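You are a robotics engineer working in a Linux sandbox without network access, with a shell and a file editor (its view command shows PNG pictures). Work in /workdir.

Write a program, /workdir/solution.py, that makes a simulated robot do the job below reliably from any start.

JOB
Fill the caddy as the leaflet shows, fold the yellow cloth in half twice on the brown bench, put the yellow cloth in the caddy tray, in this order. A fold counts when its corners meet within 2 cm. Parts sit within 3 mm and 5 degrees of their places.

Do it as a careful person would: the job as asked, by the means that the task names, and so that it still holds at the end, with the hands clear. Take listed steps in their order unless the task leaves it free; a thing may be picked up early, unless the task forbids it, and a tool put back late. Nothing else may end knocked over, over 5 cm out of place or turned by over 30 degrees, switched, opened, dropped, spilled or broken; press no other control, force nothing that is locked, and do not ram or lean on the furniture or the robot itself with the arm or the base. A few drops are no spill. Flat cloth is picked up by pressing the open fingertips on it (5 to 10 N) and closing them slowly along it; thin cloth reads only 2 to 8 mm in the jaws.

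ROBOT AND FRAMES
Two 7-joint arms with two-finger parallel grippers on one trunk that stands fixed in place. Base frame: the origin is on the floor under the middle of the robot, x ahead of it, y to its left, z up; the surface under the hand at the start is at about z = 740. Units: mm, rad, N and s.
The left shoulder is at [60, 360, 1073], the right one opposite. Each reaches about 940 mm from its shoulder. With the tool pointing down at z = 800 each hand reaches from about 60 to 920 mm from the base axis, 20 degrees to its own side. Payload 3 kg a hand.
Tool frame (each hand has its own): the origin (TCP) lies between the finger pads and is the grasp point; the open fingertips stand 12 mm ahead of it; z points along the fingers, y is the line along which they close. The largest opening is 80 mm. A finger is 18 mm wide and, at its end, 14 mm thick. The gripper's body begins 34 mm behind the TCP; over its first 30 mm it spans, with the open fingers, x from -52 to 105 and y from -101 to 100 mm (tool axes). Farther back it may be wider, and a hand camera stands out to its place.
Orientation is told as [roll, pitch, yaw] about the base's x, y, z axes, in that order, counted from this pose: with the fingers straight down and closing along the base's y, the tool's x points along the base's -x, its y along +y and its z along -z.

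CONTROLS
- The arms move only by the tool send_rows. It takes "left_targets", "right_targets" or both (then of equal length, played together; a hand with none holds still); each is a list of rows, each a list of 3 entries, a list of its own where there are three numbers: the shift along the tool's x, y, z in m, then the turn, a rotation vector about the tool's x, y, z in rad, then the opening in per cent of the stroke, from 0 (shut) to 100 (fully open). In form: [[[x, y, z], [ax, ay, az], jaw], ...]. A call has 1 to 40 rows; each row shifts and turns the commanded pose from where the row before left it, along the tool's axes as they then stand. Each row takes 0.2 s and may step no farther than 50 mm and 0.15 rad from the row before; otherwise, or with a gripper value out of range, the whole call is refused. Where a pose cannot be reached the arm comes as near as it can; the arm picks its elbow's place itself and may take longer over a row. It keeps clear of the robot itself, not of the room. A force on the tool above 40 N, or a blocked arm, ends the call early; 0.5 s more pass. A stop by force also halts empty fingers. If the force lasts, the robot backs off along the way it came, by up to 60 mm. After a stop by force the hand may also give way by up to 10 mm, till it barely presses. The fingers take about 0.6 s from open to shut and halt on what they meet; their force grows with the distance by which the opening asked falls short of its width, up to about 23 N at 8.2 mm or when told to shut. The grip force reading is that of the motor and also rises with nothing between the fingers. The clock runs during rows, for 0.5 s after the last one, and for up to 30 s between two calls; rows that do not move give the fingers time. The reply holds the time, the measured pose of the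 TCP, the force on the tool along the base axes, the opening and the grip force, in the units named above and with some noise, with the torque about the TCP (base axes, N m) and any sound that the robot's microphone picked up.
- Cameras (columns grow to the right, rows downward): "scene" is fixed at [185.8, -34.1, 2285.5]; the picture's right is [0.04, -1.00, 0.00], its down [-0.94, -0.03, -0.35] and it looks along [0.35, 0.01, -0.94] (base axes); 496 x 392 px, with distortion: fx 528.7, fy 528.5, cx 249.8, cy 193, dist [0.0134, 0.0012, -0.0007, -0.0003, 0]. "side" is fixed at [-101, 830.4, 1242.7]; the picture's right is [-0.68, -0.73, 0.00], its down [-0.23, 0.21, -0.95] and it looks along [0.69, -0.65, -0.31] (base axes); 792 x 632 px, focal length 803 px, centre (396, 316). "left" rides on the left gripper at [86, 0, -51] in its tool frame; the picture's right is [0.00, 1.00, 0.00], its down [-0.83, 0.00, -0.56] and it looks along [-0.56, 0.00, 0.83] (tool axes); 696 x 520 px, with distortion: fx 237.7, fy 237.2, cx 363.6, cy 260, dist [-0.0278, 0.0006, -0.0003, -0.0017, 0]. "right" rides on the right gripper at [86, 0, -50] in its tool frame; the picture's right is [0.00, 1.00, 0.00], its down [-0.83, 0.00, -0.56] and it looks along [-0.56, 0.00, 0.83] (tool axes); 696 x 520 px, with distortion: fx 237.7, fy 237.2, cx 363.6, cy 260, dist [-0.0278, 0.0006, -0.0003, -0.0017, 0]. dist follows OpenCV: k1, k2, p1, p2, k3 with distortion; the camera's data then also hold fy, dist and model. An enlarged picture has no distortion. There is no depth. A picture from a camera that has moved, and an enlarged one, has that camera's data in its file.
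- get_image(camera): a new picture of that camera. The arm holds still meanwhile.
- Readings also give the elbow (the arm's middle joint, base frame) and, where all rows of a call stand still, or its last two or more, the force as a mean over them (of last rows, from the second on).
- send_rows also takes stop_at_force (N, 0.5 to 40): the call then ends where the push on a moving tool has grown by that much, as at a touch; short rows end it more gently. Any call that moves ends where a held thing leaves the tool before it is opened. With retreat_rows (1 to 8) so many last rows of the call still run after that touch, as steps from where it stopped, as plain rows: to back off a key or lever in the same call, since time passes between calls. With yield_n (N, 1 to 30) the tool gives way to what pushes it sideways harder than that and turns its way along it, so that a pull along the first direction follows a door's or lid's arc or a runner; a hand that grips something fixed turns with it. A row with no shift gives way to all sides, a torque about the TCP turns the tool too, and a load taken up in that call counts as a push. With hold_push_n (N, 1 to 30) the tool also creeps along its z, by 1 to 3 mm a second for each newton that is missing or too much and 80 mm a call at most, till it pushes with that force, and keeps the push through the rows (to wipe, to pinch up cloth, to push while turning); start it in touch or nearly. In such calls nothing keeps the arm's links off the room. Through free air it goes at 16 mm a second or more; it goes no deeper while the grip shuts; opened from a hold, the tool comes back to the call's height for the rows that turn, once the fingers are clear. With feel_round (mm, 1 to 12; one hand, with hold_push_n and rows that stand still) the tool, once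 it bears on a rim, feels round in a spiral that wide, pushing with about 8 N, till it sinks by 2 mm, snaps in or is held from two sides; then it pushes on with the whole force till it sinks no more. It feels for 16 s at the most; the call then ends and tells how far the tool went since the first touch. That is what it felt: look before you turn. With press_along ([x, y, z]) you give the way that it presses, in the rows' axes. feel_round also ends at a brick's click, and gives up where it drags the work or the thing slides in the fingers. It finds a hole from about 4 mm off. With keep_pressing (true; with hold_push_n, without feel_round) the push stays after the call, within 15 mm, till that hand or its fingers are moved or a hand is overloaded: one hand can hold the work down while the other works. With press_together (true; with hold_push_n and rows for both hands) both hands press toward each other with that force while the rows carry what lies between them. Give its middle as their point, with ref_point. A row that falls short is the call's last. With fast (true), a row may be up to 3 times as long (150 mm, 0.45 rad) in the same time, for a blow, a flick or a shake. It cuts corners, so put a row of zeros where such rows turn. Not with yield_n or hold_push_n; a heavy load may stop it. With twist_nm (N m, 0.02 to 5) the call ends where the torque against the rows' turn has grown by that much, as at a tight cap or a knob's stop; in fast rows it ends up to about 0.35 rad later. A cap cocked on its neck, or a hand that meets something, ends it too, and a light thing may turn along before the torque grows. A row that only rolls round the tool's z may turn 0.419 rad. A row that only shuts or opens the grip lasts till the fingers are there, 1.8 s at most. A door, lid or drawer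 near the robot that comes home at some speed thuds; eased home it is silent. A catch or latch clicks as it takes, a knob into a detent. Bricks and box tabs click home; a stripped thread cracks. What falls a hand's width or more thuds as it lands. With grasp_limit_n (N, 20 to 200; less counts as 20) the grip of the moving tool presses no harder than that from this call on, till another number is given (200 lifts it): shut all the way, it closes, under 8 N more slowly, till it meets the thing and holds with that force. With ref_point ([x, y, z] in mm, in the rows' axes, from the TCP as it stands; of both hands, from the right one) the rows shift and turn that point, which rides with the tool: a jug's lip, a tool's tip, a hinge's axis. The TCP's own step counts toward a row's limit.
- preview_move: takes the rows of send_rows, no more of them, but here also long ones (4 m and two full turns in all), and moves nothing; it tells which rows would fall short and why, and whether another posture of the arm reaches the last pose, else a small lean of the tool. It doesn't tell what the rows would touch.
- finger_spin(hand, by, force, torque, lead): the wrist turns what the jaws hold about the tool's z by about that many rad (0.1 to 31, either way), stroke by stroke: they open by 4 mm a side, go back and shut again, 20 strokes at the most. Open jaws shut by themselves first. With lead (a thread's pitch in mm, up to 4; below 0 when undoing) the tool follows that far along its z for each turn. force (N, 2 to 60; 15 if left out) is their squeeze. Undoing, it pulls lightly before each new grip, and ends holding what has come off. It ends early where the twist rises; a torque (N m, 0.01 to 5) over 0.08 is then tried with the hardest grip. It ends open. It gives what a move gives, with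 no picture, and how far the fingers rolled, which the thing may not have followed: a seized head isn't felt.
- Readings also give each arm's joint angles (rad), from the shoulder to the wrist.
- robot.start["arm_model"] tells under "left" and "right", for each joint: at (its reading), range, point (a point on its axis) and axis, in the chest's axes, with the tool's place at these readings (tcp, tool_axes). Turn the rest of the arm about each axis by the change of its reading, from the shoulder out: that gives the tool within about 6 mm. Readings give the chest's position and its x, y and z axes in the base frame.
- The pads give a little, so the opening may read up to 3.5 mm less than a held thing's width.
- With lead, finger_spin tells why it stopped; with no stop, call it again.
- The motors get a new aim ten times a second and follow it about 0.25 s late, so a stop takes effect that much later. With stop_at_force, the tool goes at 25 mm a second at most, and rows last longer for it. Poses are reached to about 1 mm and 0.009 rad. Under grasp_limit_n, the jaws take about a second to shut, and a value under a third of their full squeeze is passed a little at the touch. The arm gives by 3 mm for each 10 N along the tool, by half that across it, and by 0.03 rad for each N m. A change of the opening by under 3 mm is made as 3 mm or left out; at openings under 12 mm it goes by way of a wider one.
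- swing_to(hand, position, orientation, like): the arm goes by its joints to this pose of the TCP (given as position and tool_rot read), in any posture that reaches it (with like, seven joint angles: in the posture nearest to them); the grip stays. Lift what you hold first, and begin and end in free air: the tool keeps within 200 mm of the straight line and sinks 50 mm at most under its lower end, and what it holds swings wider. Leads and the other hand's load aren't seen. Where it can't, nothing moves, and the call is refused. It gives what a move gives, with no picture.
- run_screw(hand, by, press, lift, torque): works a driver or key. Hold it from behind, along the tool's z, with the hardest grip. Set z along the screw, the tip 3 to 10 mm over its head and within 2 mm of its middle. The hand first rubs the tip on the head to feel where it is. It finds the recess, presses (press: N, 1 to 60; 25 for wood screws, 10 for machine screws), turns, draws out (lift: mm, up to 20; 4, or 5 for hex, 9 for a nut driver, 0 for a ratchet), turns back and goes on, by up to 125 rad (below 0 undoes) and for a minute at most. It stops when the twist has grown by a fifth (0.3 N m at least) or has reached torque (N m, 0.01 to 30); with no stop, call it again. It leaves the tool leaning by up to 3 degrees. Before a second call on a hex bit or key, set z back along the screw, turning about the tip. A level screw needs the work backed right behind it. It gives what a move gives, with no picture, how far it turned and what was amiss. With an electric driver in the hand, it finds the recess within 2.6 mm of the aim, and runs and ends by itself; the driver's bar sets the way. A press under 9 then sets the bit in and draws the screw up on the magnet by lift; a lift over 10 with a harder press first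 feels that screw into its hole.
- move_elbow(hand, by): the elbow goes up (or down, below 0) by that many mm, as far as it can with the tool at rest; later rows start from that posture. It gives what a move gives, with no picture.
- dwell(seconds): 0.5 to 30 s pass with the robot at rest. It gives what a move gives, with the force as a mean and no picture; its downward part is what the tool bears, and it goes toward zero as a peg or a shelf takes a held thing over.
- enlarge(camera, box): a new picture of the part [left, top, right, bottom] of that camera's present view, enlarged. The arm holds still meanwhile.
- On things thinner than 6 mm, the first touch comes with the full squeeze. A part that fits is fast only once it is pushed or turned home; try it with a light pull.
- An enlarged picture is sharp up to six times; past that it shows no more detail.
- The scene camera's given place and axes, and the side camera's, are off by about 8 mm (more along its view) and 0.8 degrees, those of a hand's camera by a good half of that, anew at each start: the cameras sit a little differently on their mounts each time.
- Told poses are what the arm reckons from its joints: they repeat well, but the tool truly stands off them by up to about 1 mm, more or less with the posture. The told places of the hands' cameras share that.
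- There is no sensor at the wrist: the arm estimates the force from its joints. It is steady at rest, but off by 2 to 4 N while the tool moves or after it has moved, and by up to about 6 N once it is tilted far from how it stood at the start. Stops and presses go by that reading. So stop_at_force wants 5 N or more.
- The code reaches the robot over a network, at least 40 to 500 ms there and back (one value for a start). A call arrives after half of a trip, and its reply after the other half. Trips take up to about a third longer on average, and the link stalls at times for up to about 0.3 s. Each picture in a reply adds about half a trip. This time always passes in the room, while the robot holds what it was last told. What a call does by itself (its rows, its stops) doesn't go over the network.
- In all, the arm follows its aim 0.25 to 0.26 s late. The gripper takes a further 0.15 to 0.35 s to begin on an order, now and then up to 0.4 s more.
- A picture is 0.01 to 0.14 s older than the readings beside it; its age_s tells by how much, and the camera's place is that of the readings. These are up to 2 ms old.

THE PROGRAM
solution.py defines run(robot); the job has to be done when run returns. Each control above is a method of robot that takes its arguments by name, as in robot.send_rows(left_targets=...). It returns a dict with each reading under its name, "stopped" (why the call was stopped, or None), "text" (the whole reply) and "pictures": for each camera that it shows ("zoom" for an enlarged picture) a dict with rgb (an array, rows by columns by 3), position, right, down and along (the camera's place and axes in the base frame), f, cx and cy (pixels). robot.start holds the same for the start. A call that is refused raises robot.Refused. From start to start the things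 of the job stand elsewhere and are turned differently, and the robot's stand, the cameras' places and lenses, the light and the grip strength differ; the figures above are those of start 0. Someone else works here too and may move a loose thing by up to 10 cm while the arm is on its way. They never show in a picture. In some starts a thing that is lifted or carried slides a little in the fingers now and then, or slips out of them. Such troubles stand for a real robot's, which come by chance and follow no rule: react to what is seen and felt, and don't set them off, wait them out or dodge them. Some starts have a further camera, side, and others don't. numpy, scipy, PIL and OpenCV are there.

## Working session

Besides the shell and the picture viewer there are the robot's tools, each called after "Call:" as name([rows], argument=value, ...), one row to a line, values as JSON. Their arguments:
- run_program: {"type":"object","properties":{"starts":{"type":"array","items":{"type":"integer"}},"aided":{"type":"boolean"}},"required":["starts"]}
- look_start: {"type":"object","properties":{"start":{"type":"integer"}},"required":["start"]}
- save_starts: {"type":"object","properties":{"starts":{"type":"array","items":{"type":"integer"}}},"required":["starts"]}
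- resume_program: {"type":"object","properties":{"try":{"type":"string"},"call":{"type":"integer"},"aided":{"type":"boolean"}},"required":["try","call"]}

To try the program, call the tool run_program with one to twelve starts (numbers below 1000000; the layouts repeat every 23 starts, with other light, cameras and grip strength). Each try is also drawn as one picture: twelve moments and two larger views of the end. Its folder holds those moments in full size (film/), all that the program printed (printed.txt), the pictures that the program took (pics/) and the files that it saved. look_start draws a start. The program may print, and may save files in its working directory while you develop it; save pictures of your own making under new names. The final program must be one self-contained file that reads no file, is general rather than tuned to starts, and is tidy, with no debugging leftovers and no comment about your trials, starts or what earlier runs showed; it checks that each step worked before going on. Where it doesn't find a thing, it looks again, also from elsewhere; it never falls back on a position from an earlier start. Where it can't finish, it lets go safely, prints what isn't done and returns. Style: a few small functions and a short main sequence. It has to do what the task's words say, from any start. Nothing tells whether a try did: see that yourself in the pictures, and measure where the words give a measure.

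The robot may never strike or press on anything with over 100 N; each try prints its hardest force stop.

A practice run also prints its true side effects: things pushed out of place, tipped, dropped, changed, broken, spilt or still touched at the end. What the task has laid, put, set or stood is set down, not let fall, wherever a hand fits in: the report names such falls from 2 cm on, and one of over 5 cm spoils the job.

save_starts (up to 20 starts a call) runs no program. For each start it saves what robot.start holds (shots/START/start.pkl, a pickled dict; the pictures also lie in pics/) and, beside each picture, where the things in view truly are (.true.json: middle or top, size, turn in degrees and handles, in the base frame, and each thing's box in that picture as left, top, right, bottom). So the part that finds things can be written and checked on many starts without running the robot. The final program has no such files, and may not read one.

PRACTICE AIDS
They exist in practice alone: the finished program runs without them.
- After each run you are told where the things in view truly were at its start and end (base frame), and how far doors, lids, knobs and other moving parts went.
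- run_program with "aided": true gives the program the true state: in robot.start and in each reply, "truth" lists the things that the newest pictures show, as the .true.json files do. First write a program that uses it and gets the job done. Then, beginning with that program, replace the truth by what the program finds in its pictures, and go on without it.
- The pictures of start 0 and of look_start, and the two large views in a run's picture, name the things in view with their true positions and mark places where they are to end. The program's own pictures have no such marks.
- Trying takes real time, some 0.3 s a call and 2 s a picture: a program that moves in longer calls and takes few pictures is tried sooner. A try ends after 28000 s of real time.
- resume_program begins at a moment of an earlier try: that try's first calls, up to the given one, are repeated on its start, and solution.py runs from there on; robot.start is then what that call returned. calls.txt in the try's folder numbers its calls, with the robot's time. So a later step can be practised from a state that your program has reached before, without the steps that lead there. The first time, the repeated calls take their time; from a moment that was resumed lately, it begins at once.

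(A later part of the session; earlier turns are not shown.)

```bash
cd /workdir; cat dev/cloth.py
```

```text
# ---------------------------------------------------------------- seeing the cloth

SIZE = 314.0


def heading_of(left, right):
    """The direction that is forward for two hands at these points."""
    return np.arctan2(right[0] - left[0], left[1] - right[1])


class Outline:
    """The cloth's outline on a level, from one view: its rim in steps of 2 mm, and how deep points lie inside it."""

    def __init__(self, view, near, level=BENCH, reach=400):
        self.eye, self.level, self.origin = view.eye, level, at(near, level + 2) - vec(reach, reach, 0)
        ground = self.origin + grid(np.arange(2 * reach), np.arange(2 * reach))
        mask = (sample(yellow(view), view.pixels(ground)) > 0.5).astype(np.uint8).reshape(2 * reach, -1)
        contours = cv2.findContours(cv2.morphologyEx(mask, cv2.MORPH_OPEN, np.ones((2, 2))), cv2.RETR_EXTERNAL, cv2.CHAIN_APPROX_NONE)[0]
        contour = max(contours, key=cv2.contourArea, default=np.zeros((1, 1, 2), np.int32))
        self.area = cv2.contourArea(contour)
        if self.area < 5000:
            raise Trouble("the cloth was not seen")
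        mask = cv2.drawContours(0 * mask, [contour], 0, 1, -1)
        self.inside = cv2.distanceTransform(mask, cv2.DIST_L2, 5)
        self.points = ground[mask.ravel() > 0][::37]
        self.middle = self.points.mean(0)
        rim = gaussian_filter1d(contour[:, 0, ::-1].astype(float), 1.5, axis=0, mode="wrap")
        run = np.r_[0, np.cumsum(norm(np.diff(rim, axis=0)))]
        steps = np.arange(0, run[-1], 2)
        self.rim = self.origin + np.column_stack([np.interp(steps, run, rim[:, 0]), np.interp(steps, run, rim[:, 1]), 0 * steps])
        self.whole = view.shows(view.pixels(self.rim + 6 * unit(self.rim - self.middle))).all()

    def depth(self, points):
        return sample(self.inside, (points - self.origin)[..., 1::-1])

    def still_in(self, view):
        """Whether another view shows the cloth where it was, at one of the heights that it may have."""
        points = self.points[self.depth(self.points) > 6]
        pixels = view.pixels(points + np.linspace(0, 0.15, 4)[:, None, None] * (self.eye - points))
        found = sample(yellow(view), pixels).max(0)[view.shows(pixels).all(0)]
        log("still", found.mean(), len(found))
        return found.sum() >= 0.92 * len(found)

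    def angles(self, chord):
        """The inner angle (degrees) at each point of the rim, between chords of this length."""
        a, b = (unit(np.roll(self.rim, k * chord // 2, 0) - self.rim) for k in (-1, 1))
        return np.degrees(np.arccos(np.clip((a * b).sum(1), -1, 1))) + 180 * (self.depth(self.rim + 5 * unit(a + b)) < 1)

    def tips(self):
        """The places where the rim turns sharply outward, each with its likeness to a free corner."""
        near, far = self.angles(20), self.angles(44)
        sharp = np.flatnonzero((near < 148) & (near == minimum_filter1d(near, 25, mode="wrap")))
        return [(self.rim[i], np.exp(-((near[i] - 94) / 22) ** 2 - ((far[i] - 92) / 22) ** 2)) for i in sharp]

    def corners(self):
        """Near left, near right, far right and far left corner."""
        return vec(*[self.rim[(self.rim @ ahead(k * np.pi / 4)).argmax()] for k in (3, -3, -1, 1)])

    def oblong(self, widths, lengths):
        """Whether it is four-sided, with its sides across and along the base's x within these ranges."""
        c = self.corners()
        sides = norm(c - np.roll(c, -1, 0))
        fill = self.area / (norm(np.cross(c[0] - c[2], c[1] - c[3])) / 2)
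        log("oblong", sides, round(fill, 3))
        return all(a < side < b for side, (a, b) in zip(sides, [widths, lengths] * 2)) and 0.95 < fill < 1.11

    def lies_open(self, drooping):
        """Whether it is spread out, with a whole straight edge and its two corners toward the robot."""
        left, right = self.corners()[:2]
        inward = ahead(heading_of(left, right))
        if drooping:
            return abs(norm(left - right) - SIZE + 5) < 15 and self.area > 0.68 * SIZE ** 2 and inward[0] > 0.9
        free = [max((like for tip, like in self.tips() if norm(tip - corner) < 8), default=0) for corner in (left, right)]
        straight = self.depth(np.linspace(left, right, 12)[1:-1] + 12 * inward).min() > 1 and ((self.rim - left) @ inward).min() > -14
        log("open", round(norm(left - right)), np.round(free, 2), straight, round(self.area / SIZE ** 2, 2))
        return straight and min(free) > 0.35 and abs(norm(left - right) - SIZE) < 9 and self.area > 0.72 * SIZE ** 2 and inward[0] > 0.9

    def spots_near(self, hand, point, heading, front):
        """(cost, place, closing direction) for the spots near the point at which both open fingertips stand on the cloth."""
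        spots = point + square(75, 1.5)
        for closing in heading + np.radians([0, -22, 22, -45, 45, -68, 68, -90, 90]):
            outward = SIDE[hand] * ahead(closing + np.pi / 2)
            pads = spots[:, None] + (PINCH / 2 + 7) * vec(-1, 0, 1)[:, None] * ahead(closing)
            fits = (self.depth(pads) > 8).all(1) & (self.depth(pads + 8 * outward) > 7).all(1) & (pads[..., 0] > front + 6).all(1)
            cost = np.where(fits, norm(spots - point) + 16 * abs(closing - heading), np.inf)
            if fits.any() and abs(closing) < 1.9:
                yield cost.min(), at(spots[cost.argmin()], self.level), closing


def stagger(view, cloth, k):
    """How far apart the layers' corners lie that a close view shows at the outline's k-th corner."""
    corners, steps = cloth.corners(), np.arange(-22, 42, 0.25)
    ways = unit(corners[[k - 1, k + 1]] - corners[k])
    points = corners[k] + (grid(steps, steps)[:, :2] @ ways).reshape(len(steps), -1, 3)
    light = np.log(sample(view.soft, view.pixels(points)) + 30)
    slopes = [norm(gaussian_filter(light, (1.3, 1.3, 0), order=order)) for order in ((0, 1, 0), (1, 0, 0))]
    edges = [uniform_filter1d(maximum_filter1d(slopes[i] - slopes[1 - i], 3, axis=1 - i), 12, axis=i, origin=-6) for i in (0, 1)]
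    meeting = np.minimum(*edges) * (cloth.depth(points + 5 * ways.sum(0)) > 0)
    found = points[(meeting > 0.02) & (meeting == maximum_filter(meeting, 13))]
    return norm(found[:, None] - found).max(initial=0)


def see_cloth(bot, scene, near):
    """The cloth's outline from above; the left hand looks where it is expected, then round about."""
    withdraw(bot, "right")
    for around in (None, None, 0, None, 300, None, -300, None):
        place = near if around is None else scene.lane(180) + [0, around, 0]
        try:
            follow(bot, [{"left": raised(bot, 140)["left"]}] + [{"left": viewpoint("left", place - [30, 0, 0], 0.0, 1080)}] * 2, within=40)
            cloth = Outline(bot.look("left"), place)
            near = cloth.middle
            if norm(near[:2] - place[:2]) < 150:
                cloth = Outline(bot.look("left", near + 1.15 * (cloth.rim - near)), near, reach=300)
                log("SEEN", round(cloth.area / SIZE ** 2, 2), cloth.whole, trc(bot))
                if cloth.whole:
                    return cloth
        except Trouble:
            unwind(bot)
    raise Trouble("the cloth was not found")


def see_tray(bot, scene):
    """The outline of the cloth in the tray, if it is there."""
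    tray = scene.tray
    look = viewpoint("right", tray + [20, 0, 0], np.pi, 1000, 60)
    withdraw(bot, "left")
    follow(bot, [{"right": raised(bot, 190)["right"]}] + [{"right": look}] * 2, within=np.inf)
    try:
        cloth = Outline(bot.look("right", tray + square(130, 130)), tray, SEAT + 4, 200)
    except Trouble:
        return None
    log("TRAY", round(cloth.area / SIZE ** 2, 3), np.abs((cloth.rim - tray) @ scene.caddy_axes).max(0)[:2], rel(bot))
    return cloth if scene.over_tray(cloth.middle) else None


# ---------------------------------------------------------------- pinching and laying the cloth

PINCH = 52.0


def tool_at(tip, axes, opening=0.0):
    """The tool's pose with the lowest edge of its fingertips at the height of tip."""
    return tip - 12 * axes[:, 2] + (9 * abs(axes[2, 0]) + (opening / 2 + 14) * abs(axes[2, 1])) * UP, axes, opening


def cloth_axes(hand, closing, tilt, lean=0.0):
    """Tool axes that close in this direction, with the wrist tilted outward and leaning back."""
    return turn(-lean * ahead(closing + np.pi / 2)) @ aim(closing - SIDE[hand] * np.pi / 2, tilt)


def stances(hand, scene, spots):
    """(cost, (place, closing direction, tilt), pose) for the ways in which the hand can stand on these spots, the best first."""
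    balls, found = scene.fixtures(), []
    for cost, place, closing in spots:
        for tilt in np.arange(-0.5, 0.4, 0.07):
            pose = tool_at(place, cloth_axes(hand, closing, tilt))[:2]
            spare = min(spare_reach(hand, *pose), clearance(*pose, HULL, balls), 18)
            if spare > 4:
                found.append((cost + 25 * abs(tilt - 0.15) - 1.5 * spare, (place, closing, tilt), pose))
    return sorted(found, key=lambda f: f[0])


def arms_apart(poses):
    """Whether neither wrist comes under the other arm, and the hands have room."""
    wrists = {h: (position - 207 * axes[:, 2])[:2] for h, (position, axes) in poses.items()}
    arms = {h: np.linspace(wrists[h], shoulder(h)[:2], 30) for h in HANDS}
    return all(norm(arms[h] - wrists[other(h)]).min() > 150 for h in HANDS) and room_between(*poses.values()) > 14


def pairings(choices):
    """Grips for both hands out of each one's stances, the best first."""
    for pair in sorted(product(*choices), key=lambda pair: pair[0][0] + pair[1][0]):
        if arms_apart({h: stance[2] for h, stance in zip(HANDS, pair)}):
            yield {h: stance[1] for h, stance in zip(HANDS, pair)}


def standing(grips, height, opening):
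    """The hands' poses this high over their grips {hand: (place, closing direction, tilt)}."""
    return {h: tool_at(place + height * UP, cloth_axes(h, closing, tilt), opening) for h, (place, closing, tilt) in grips.items()}


def paths(poses):
    return {h: [pose[h] for pose in poses] for h in poses[0]}


def holds_cloth(bot, hand):
    return bot.jaw[hand] == 0 and bot.gap(hand) > 0.8


def follow(bot, poses, within=12, **options):
    """Moves through poses {hand: (position, axes, opening)}, and checks that the hands arrive and keep what they held."""
    holding = [h for h in poses[0] if holds_cloth(bot, h) and poses[-1][h][2] == 0]
    stopped = bot.both(paths(poses), **options)
    if not all(holds_cloth(bot, h) for h in holding):
        raise Trouble("the cloth slipped out")
    if max(norm(bot.pos(h) - pose[0]) for h, pose in poses[-1].items()) > within:
        log("SHORT", {h: (bot.pos(h), pose[0]) for h, pose in poses[-1].items()}, re.findall(r"\(row.*", bot.state["text"]))
        raise Trouble(f"a hand did not get there: {stopped}")


def raised(bot, height):
    return {h: (at(bot.pos(h), max(bot.pos(h)[2], BENCH + height)), None, bot.jaw[h]) for h in HANDS}


def come_off(bot, hands):
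    """Lifts the hands off the cloth and opens them wide, so that no bunch of it stays between the fingers."""
    bot.both({h: [(bot.pos(h) + z * UP, None, opening) for z, opening in ((22, None), (60, 80), (60, 80), (125, 80))] for h in hands}, step=22)


def withdraw(bot, hand):
    """Takes a hand up and away to its side, turning it only when it is clear of the other."""
    up = at(bot.pos(hand), max(bot.pos(hand)[2], BENCH + 150))
    away = up + 130 * unit(at(parked(hand)[0] - up, 0)) + 60 * UP
    if norm(up - parked(hand)[0]) > 20:
        path = [(up, None, 80), (away, None, None), parked(hand)]
        bot.move(hand, *path)
        if norm(bot.pos(hand) - parked(hand)[0]) > 100:
            bot.move(other(hand), (bot.pos(other(hand)) + 170 * UP, None, None))
            bot.move(hand, *path[1:])
        unwind(bot, [hand])


def press(bot, hands, openings):
    """Runs the fingers through the openings while their tips press on the cloth; goes on from where a stop left them."""
    for _ in range(3):
        if not bot.play({h: [[[0, 0, 0], [0, 0, 0], opening / 0.8] for opening in openings] for h in hands}, hold_push_n=11):
            break
        openings = [opening for opening in openings if opening < max(map(bot.gap, hands))] or [0]


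def check_unmoved(bot, hand, cloth):
    if not cloth.still_in(bot.look(hand)):
        raise Trouble("the cloth has been moved")


def pinch(bot, cloth, grips):
    """Pinches up the cloth where it was seen; if a hand comes up empty, the pleats are spread out again."""
    hands = list(grips)
    log("AT", *[f"{g[0][0]:.0f} {g[0][1]:.0f} {np.cos(g[1]):.2f} {np.sin(g[1]):.2f}" for g in grips.values()])
    check_unmoved(bot, hands[0], cloth)
    follow(bot, [standing(grips, 12, PINCH)] * 2, step=30)
    press(bot, hands, [PINCH] * 4 + list(np.linspace(PINCH, 0, 8)) + [0])
    bot.both(paths([standing(grips, z, 0) for z in (8, 20, 20)]))
    log("pinched", gaps(bot), trc(bot))
    if not all(holds_cloth(bot, h) for h in hands):
        bot.both(paths([standing(grips, 6, 0)]))
        press(bot, hands, [0] * 3 + list(np.linspace(6, PINCH, 7)) + [PINCH] * 2)
        come_off(bot, hands)
        raise Trouble("the pinch did not take")


class Hold:
    """Both hands on the cloth, side by side: the ways to their grips and from there to a place over the bench's front."""

    TILT = 0.25

    def __init__(self, grips, front):
        self.grips, self.front = grips, front
        left, right = (grips[h][0] for h in HANDS)
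        self.span, middle, heading = norm(left - right) - 2, (left + right) / 2, heading_of(left, right)
        near = HANDS[int(heading < 0)]
        self.approach = [standing(grips, z, PINCH) for z in (150, 130, 130)]
        self.approach[0][near] = self.approach[0][near][0] + 110 * SIDE[near] * ahead(heading + np.pi / 2), *self.approach[0][near][1:]
        self.lift = [standing({h: (self.side(h, at(middle + t * (front - middle), BENCH), (1 - t) * heading), (1 - t) * closing, tilt + t * (self.TILT - tilt))
                               for h, (_, closing, tilt) in grips.items()}, max(t * (front[2] - BENCH), 220), 0)
                     for t in np.linspace(0, 1, 7)]
        self.way = paths(self.approach + [standing(grips, 0, PINCH)] + self.lift)

    def side(self, hand, middle, heading=0.0):
        return middle + SIDE[hand] * self.span / 2 * ahead(heading + np.pi / 2)

    def pose(self, middle, lean=0.0, opening=0.0):
        return {h: tool_at(self.side(h, middle), cloth_axes(h, 0, self.TILT, lean), opening) for h in HANDS}

    def stretch(self, bot):
        """Draws the hands apart till the cloth between them is taut."""
        self.span = 410.0
        follow(bot, [self.pose(self.front)], within=np.inf, step=2.5, stop_at_force=6)
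        self.span = norm(np.subtract(*[bot.pos(h) + 12 * bot.rot(h)[:, 2] for h in HANDS])) - 7
        log("stretched", round(self.span), gaps(bot), trc(bot))


# ---------------------------------------------------------------- opening the cloth out

def tip_pairs(cloth, held, doubt):
< truncated lines 288-328 >
...245, 10), (285, 7)))
    follow(bot, [hold.pose(front)] * 4, step=24)
    follow(bot, [hold.pose(front - 168 * UP), hold.pose(late, 0.12), hold.pose(end, 0.25)], within=40, step=24)
    held = {h: (hold.side(h, end + [25, 0, 0]), bot.gap(h)) for h in HANDS}
    log("laid", gaps(bot), trc(bot))
    bot.both({h: [(None, None, 26)] for h in HANDS})
    bot.both(paths([hold.pose(stroke, 0.25, 26)]), step=14)
    come_off(bot, HANDS)
    return held


def drag_out(bot, scene, hand):
    """Lifts the cloth with the one hand that holds it, and lays it out along the bench; returns where it let go."""
    withdraw(bot, other(hand))
    stations = [at(bot.pos(hand), max(bot.pos(hand)[2], BENCH + 330)), scene.lane(90) + [0, -150, 400], scene.lane(130) + [0, 215, 30]]
    poses = [{hand: (*within_reach(hand, place, aim(bearing(hand, place), 0.35)), 0)} for place in stations]
    follow(bot, [{hand: raised(bot, 120)[hand]}] + poses, step=30)
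    bot.grip(hand, 80)
    come_off(bot, [hand])
    return {hand: (bot.pos(hand), 0)}


def shake_out(bot, scene, cloth, places):
    """Takes the cloth with one hand, at the first of the places that it reaches, and lays it anew."""
    for place, hand in product(places, HANDS):
        spots = cloth.spots_near(hand, place, bearing(hand, place) + SIDE[hand] * 0.8, scene.front)
        for _, grip, _ in stances(hand, scene, spots)[:12:6]:
            approach = [{other(hand): parked(other(hand)), **standing({hand: grip}, z, PINCH)} for z in (170, 140, 0)]
            if bot.reaches(paths(approach)):
                log("shake")
                follow(bot, approach[:2])
                pinch(bot, cloth, {hand: grip})
                return drag_out(bot, scene, hand)
    raise Trouble("the cloth is out of reach")


def open_out(bot, scene, cloth, held, doubt):
    """One step toward a flat cloth; doubt counts the steps that have not helped. Returns where the hands let go."""
    if cloth.level > BENCH:
        return shake_out(bot, scene, cloth, [cloth.middle])
    unwind(bot)
    pairs = [] if cloth.area < 0.4 * SIZE ** 2 and doubt % 3 == 2 else tip_pairs(cloth, held, doubt)
    hold = next((hold for hold in opening_holds(scene, cloth, pairs, held, doubt) if bot.reaches(hold.way)), None)
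    if hold:
        return spread(bot, scene, cloth, hold)
    last = np.mean([cloth.middle] + [place for place, _ in held.values()], 0)
    tips = sorted(cloth.tips(), key=lambda tip: -norm(tip[0] - last) - CHANCE.uniform(0, 60) - 40 * tip[1])
    return shake_out(bot, scene, cloth, [tip for tip, _ in tips] + [cloth.middle])


# ---------------------------------------------------------------- folding and stowing

ELBOW_OUT = [-0.3, 0.7, 0.6, 2.4, -2.4, 0.7, 1.0]


def slide(bot, cloth, poses):
    """Presses the fingertips lightly on the cloth at the first of the poses, and slides it along the others."""
    def lifted(pose, height):
        return {h: (position + height * UP, axes, opening) for h, (position, axes, opening) in pose.items()}

    follow(bot, [lifted(poses[0], 140)] * 2)
    check_unmoved(bot, "left", cloth)
    follow(bot, [lifted(poses[0], 11)] * 2, step=30)
    rows = bot.rows(paths([lifted(pose, 11) for pose in poses[1:]]), 9, 0.09)
    rest = [[[0, 0, 0], [0, 0, 0], poses[0]["left"][2] / 0.8]]
    bot.play({h: 12 * rest + rows[h] + 2 * rest for h in rows}, hold_push_n=9)
    bot.both(paths([lifted(poses[-1], 120)]))
    log("slid", trc(bot))


def steer(bot, cloth, way):
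    """Slides the folded cloth with the open left hand through [(place, yaw), ...]; returns the last place."""
    slide(bot, cloth, [{"left": tool_at(at(place, BENCH), aim(yaw), 80)} for place, yaw in way])
    return way[-1][0]


def turn_round(bot, scene, cloth):
    """Turns the doubled cloth by a right angle, so that its open side is on the left; returns where it then lies."""
    heading, square_on = heading_of(*cloth.corners()[:2]), -np.pi / 2 - 0.035
    return steer(bot, cloth, [(cloth.middle, heading), (scene.lane(180, 200), heading), (scene.lane(180, 200), square_on),
                              (scene.lane(175, 137), square_on)])


def is_doubled(cloth):
    return norm(np.subtract(*cloth.corners()[:2])) < 0.75 * SIZE


def overhang_for(cloth):
    """How far the cloth is to stand out over the bench's front: the thicker it is, the less it droops."""
    return np.interp(cloth.area / SIZE ** 2, (0.3, 0.45, 0.55, 0.7), (22, 18, 18, 17))


def slide_out(bot, scene, cloth):
    """Slides the cloth till its near edge overhangs the bench's front; returns where it then lies."""
    near = cloth.corners()[:2]
    heading = heading_of(*near)
    if is_doubled(cloth):
        return steer(bot, cloth, [(near.mean(0) + 60 * ahead(heading), heading), (scene.lane(60 - overhang_for(cloth), 137), 0)])
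    outward = (norm(near[0] - near[1]) / 2 - 16) * vec(1, -1)[:, None]
    ends = (near.mean(0) + 42 * ahead(heading), heading), (scene.lane(42 - overhang_for(cloth)), 0)
    slide(bot, cloth, [{h: tool_at(at(point, BENCH), cloth_axes(h, yaw, 0.17)) for h, point in zip(HANDS, middle + outward * ahead(yaw + np.pi / 2))}
                       for middle, yaw in ends])
    return scene.lane(130)


def overhangs(scene, cloth):
    """Whether the cloth's near edge is ready to be taken from the front; a single layer droops, and shows less of its overhang."""
    left, right = cloth.corners()[:2]
    log("overhang", round(scene.front - left[0], 1), round(scene.front - right[0], 1))
    least = 10 if is_doubled(cloth) else -3
    return all(least < scene.front - x < overhang_for(cloth) + 7 for x in (left[0], right[0])) and right[1] > scene.caddy[1] + 205


def clipping(points, height, lean, opening=0.0):
    """Poses of hands that lean back, with the tips of their lower fingers this high over the points {hand: point}."""
    ys = [point[1] for point in points.values()]
    tilts = {h: (0.15 * (np.ptp(ys) < 150) - SIDE[h] * np.mean(ys) / 1200) * (len(points) > 1) for h in points}
    axes = {h: cloth_axes(h, 0, tilts[h], lean) for h in points}
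    shift = opening / 2 * vec(np.cos(lean), 0, np.sin(lean))
    return {h: (at(point, BENCH + height) + shift - 12 * axes[h][:, 2], axes[h], opening) for h, point in points.items()}


def shifted(points, x, outward=0.0):
    return {h: point + [x, SIDE[h] * outward, 0] for h, point in points.items()}


def clip(bot, cloth, points, leans):
    """Takes an edge that overhangs the bench by its faces, hand by hand: the lower finger lifts it, the upper one closes on it.

    Returns the lean, out of those given, that the arms allow."""
    for hand, (position, axes, _) in list(clipping(shifted(points, -60), 150, leans[0], 64).items())[::-1]:
        bot.swing(hand, position + [0, 50 * SIDE[hand], 0], axes, ELBOW_OUT)
    check_unmoved(bot, "right", cloth)
    ways = {lean: [clipping(shifted(points, x), -30, lean, 64) for x in (-55, -6)] for lean in leans}
    lean = next((lean for lean in leans if bot.reaches(paths(ways[lean]))), None)
    if lean is None:
        raise Trouble("the edge of the cloth is out of reach")
    follow(bot, ways[lean][:1] * 2)
    follow(bot, ways[lean][1:] * 2, step=15)
    for hand in points:
        follow(bot, [{hand: clipping(points, 3, lean, 54)[hand]}] * 2, step=10)
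        follow(bot, [{hand: clipping(points, 3, lean, opening)[hand]} for opening in (44, 34, 24, 15, 7, 0, 0, 0)])
        log("posture", hand, vec(*bot.state[hand + "_joint angles"]), bot.state[hand + "_elbow"], bot.pos(hand) - clipping(points, 3, lean)[hand][0])
    log("clipped", lean, gaps(bot), [p[:2].round(1) for p in points.values()], trc(bot))
    return lean


def unclip(bot, points, height, lean):
    follow(bot, [clipping(points, height, lean, 28)] * 4)
    follow(bot, [clipping(shifted(points, -50), height - 4, lean - 0.2, 28)], within=30, step=10)
    follow(bot, [clipping(shifted(points, -60, 20), 150, 0.4, 28)])


def fold(bot, scene, cloth):
    """Lifts the cloth by its overhanging end, draws the other end onto the bench, and lays the first back on it.

    Returns where it then lies."""
    doubled, corners = is_doubled(cloth), cloth.corners()[:2]
    along, inset = unit(cloth.corners()[[3, 2]] - corners), vec((0, -16, 0), (0, 32 if doubled else 13, 0))
    depth = (scene.front - 3 - corners[:, :1]) / along[:, :1]
    clips = dict(zip(HANDS, corners + depth * along + inset))
    log("depth", depth.ravel(), corners[:, :2].round(1).tolist())
    lean = clip(bot, cloth, clips, (0.7, 0.6, 0.5))
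    if min(map(bot.gap, HANDS)) < (2.4 if doubled else 1.0):
        unclip(bot, clips, 3, lean)
        raise Trouble("a layer was left out")
    follow(bot, [clipping(clips, 40, lean), clipping(shifted(clips, -20), 200, 0.4), clipping(shifted(clips, -67), 290, 0.3)]
           + [clipping(shifted(clips, -67), 200, 0.3)] * 3, step=20, spin=0.1)
    log("hang", gaps(bot), trc(bot))
    follow(bot, [clipping(shifted(clips, 163), 90, 0.4), clipping(shifted(clips, 282 if doubled else 298), 47, 0.5)], within=25, step=18)
    follow(bot, [clipping(shifted(clips, 185), 138, 0.17)] * 2, within=25, step=14, spin=0.08)
    under = vec(*[Outline(bot.look(h), clips[h], reach=125).corners()[k] for k, h in enumerate(HANDS)])
    log("apex", under[:, :2].round(1).tolist(), gaps(bot), trc(bot))
    if norm(under - corners - [40, 0, 0]).max() > 55:
        under = corners + [40, 0, 0]
    fall_back = vec(21, 1, 0) if doubled else vec((24, 1.5, 0), (18, 5, 0))
    left, right = under + (inset + fall_back) @ turn(heading_of(*under) * UP).T
    goal = {"left": right + min(norm(left - right), norm(clips["left"] - clips["right"]) + 4) * unit(left - right), "right": right}
    follow(bot, [clipping(shifted(goal, 70), 90, 0.5), clipping(shifted(goal, 20), 45, lean)] + [clipping(goal, 18, lean)] * 2, step=12, spin=0.08)
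    log("laid", gaps(bot), [p[:2].round(1) for p in goal.values()], [(bot.pos(h) - clipping(goal, 18, lean)[h][0]).round(1) for h in HANDS], trc(bot))
    unclip(bot, goal, 18, lean)
    return under.mean(0) + [80, 0, 0]


def clip_point(cloth):
    """Where the near edge of the twice folded cloth is taken: beside its open corner."""
    left, right = cloth.corners()[:2]
    return left + 45 * unit(right - left)


def into_tray(scene, y, z, lean, opening=0.0):
    """The right hand's pose, turned to face left, with the tip of its lower finger over the tray."""
    tray = scene.tray - [35, 0, 0]
    tilt = np.clip((12 - min(spare_reach("right", tray + [0, dy, 30], aim(np.pi)) for dy in (-90, 190))) / 170, 0, 0.25)
    axes = turn([lean, 0, 0]) @ aim(np.pi, -tilt)
    return {"right": (tray + [0, y, z] + opening / 2 * vec(0, np.cos(lean), np.sin(lean)) - 12 * axes[:, 2], axes, opening)}


def stow(bot, scene, cloth):
    """Takes all layers of the folded cloth where it overhangs the bench, and draws it over the tray's left wall."""
    point = {"right": vec(scene.front - 3, clip_point(cloth)[1], BENCH)}
    withdraw(bot, "left")
    lean = clip(bot, cloth, point, (0.8, 0.7, 0.6))
    if bot.gap("right") < 3.6:
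        unclip(bot, point, 3, lean)
        raise Trouble("a layer was left out")
    follow(bot, [clipping(point, 40, lean), clipping(shifted(point, 40), 210, 0.1)] + [into_tray(scene, 190, 205, 0.1)] * 4, step=18, spin=0.11)
    log("hang", gaps(bot), trc(bot))
    way = (190, 150, 0.1), (130, 115, 0.15), (70, 78, 0.2), (-5, 36, 0.25), (-50, 17, 0.25), (-50, 17, 0.25)
    follow(bot, [into_tray(scene, *place) for place in way], step=12)
    log("laid", gaps(bot), trc(bot))
    follow(bot, [into_tray(scene, -50, 17, 0.25, 22)] * 4)
    follow(bot, [into_tray(scene, *place, 22) for place in ((-74, 30, 0.25), (-85, 60, 0.25), (-85, 180, 0.1))], step=10)
    return scene.lane(160)


def corners_meet(bot, cloth):
    """Looks closely at the open corner of the twice folded cloth, on the bench or in the tray."""
    hand, k, offset, yaw, limit = ("left", 0, (30, -30, 140), -0.8, 17.5) if cloth.level == BENCH else ("right", 1, (-25, 35, 165), 1.57, 14.5)
    corner = cloth.corners()[k]
    follow(bot, [{hand: (*within_reach(hand, corner + offset, aim(yaw)), 80)}] * 2, within=np.inf)
    apart = stagger(bot.look(hand, corner + 0.15 * (cloth.middle - corner) + square(45, 45)), cloth, k)
    log("CLOSE", round(apart, 1), rel(bot))
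    return apart < limit


def recover(bot, scene):
    """Lays down whatever cloth a hand still holds; returns where it let go."""
    for hand in HANDS:
        if holds_cloth(bot, hand):
            try:
                return drag_out(bot, scene, hand)
            except Trouble as trouble:
                print("Trying again:", trouble)
    return {}


WHOLE, HALF = (SIZE - 24, SIZE + 24), (SIZE / 2 - 24, SIZE / 2 + 18)


def is_stowed(bot, scene, cloth):
    """Whether the cloth lies inside the tray, still folded."""
    return scene.over_tray(cloth.rim).all() and 0.18 < cloth.area / SIZE ** 2 < 0.31 and corners_meet(bot, cloth)


def next_step(bot, scene, cloth, folds, tries):
    """What is to be done next with a cloth that has got so many folds; it is opened out unless it looks as they should leave it."""
    if cloth.level > BENCH:
        return None if folds == 2 and is_stowed(bot, scene, cloth) else open_out
    if tries > 5:
        return open_out
    if folds == 1 and cloth.oblong(WHOLE, HALF):
        return turn_round
    if folds == 0 and cloth.lies_open(drooping=tries > 0) or folds == 1 and cloth.oblong(HALF, WHOLE):
        return fold if tries > 0 and overhangs(scene, cloth) else slide_out
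    if folds == 2 and cloth.oblong(HALF, HALF) and (tries > 0 or corners_meet(bot, cloth)):
        return stow if overhangs(scene, cloth) else slide_out
    return open_out


def fold_and_stow(bot, scene):
    """Opens the cloth out, folds it twice and puts it in the tray; looks after each step, and starts over where one has failed."""
    folds, tries, near, held, best, doubt, in_tray = None, 0, scene.cloth, {}, 0, 0, False
    for _ in range(100):
        cloth, near = in_tray and see_tray(bot, scene) or see_cloth(bot, scene, near), scene.lane(160)
        try:
            step = next_step(bot, scene, cloth, folds, tries)
            log("STATE", folds, step and step.__name__, tries, doubt, rel(bot))
            tries, in_tray = tries + 1, step == stow or cloth.level > BENCH
            if step is None:
                return
            if step == open_out:
                folds, tries = 0, 0
                best, doubt = (cloth.area, 0) if cloth.area > 1.06 * best else (0.95 * best, doubt + 1)
                held = open_out(bot, scene, cloth, held, doubt)
            else:
                near = step(bot, scene, cloth)
            if step == fold:
                folds, tries, held, best = folds + 1, 0, {}, 0
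        except Trouble as trouble:
            log("TROUBLE", trouble, gaps(bot), trc(bot))
            print("Trying again:", trouble)
            held = recover(bot, scene) or held
    raise Trouble("the cloth is not folded")
```

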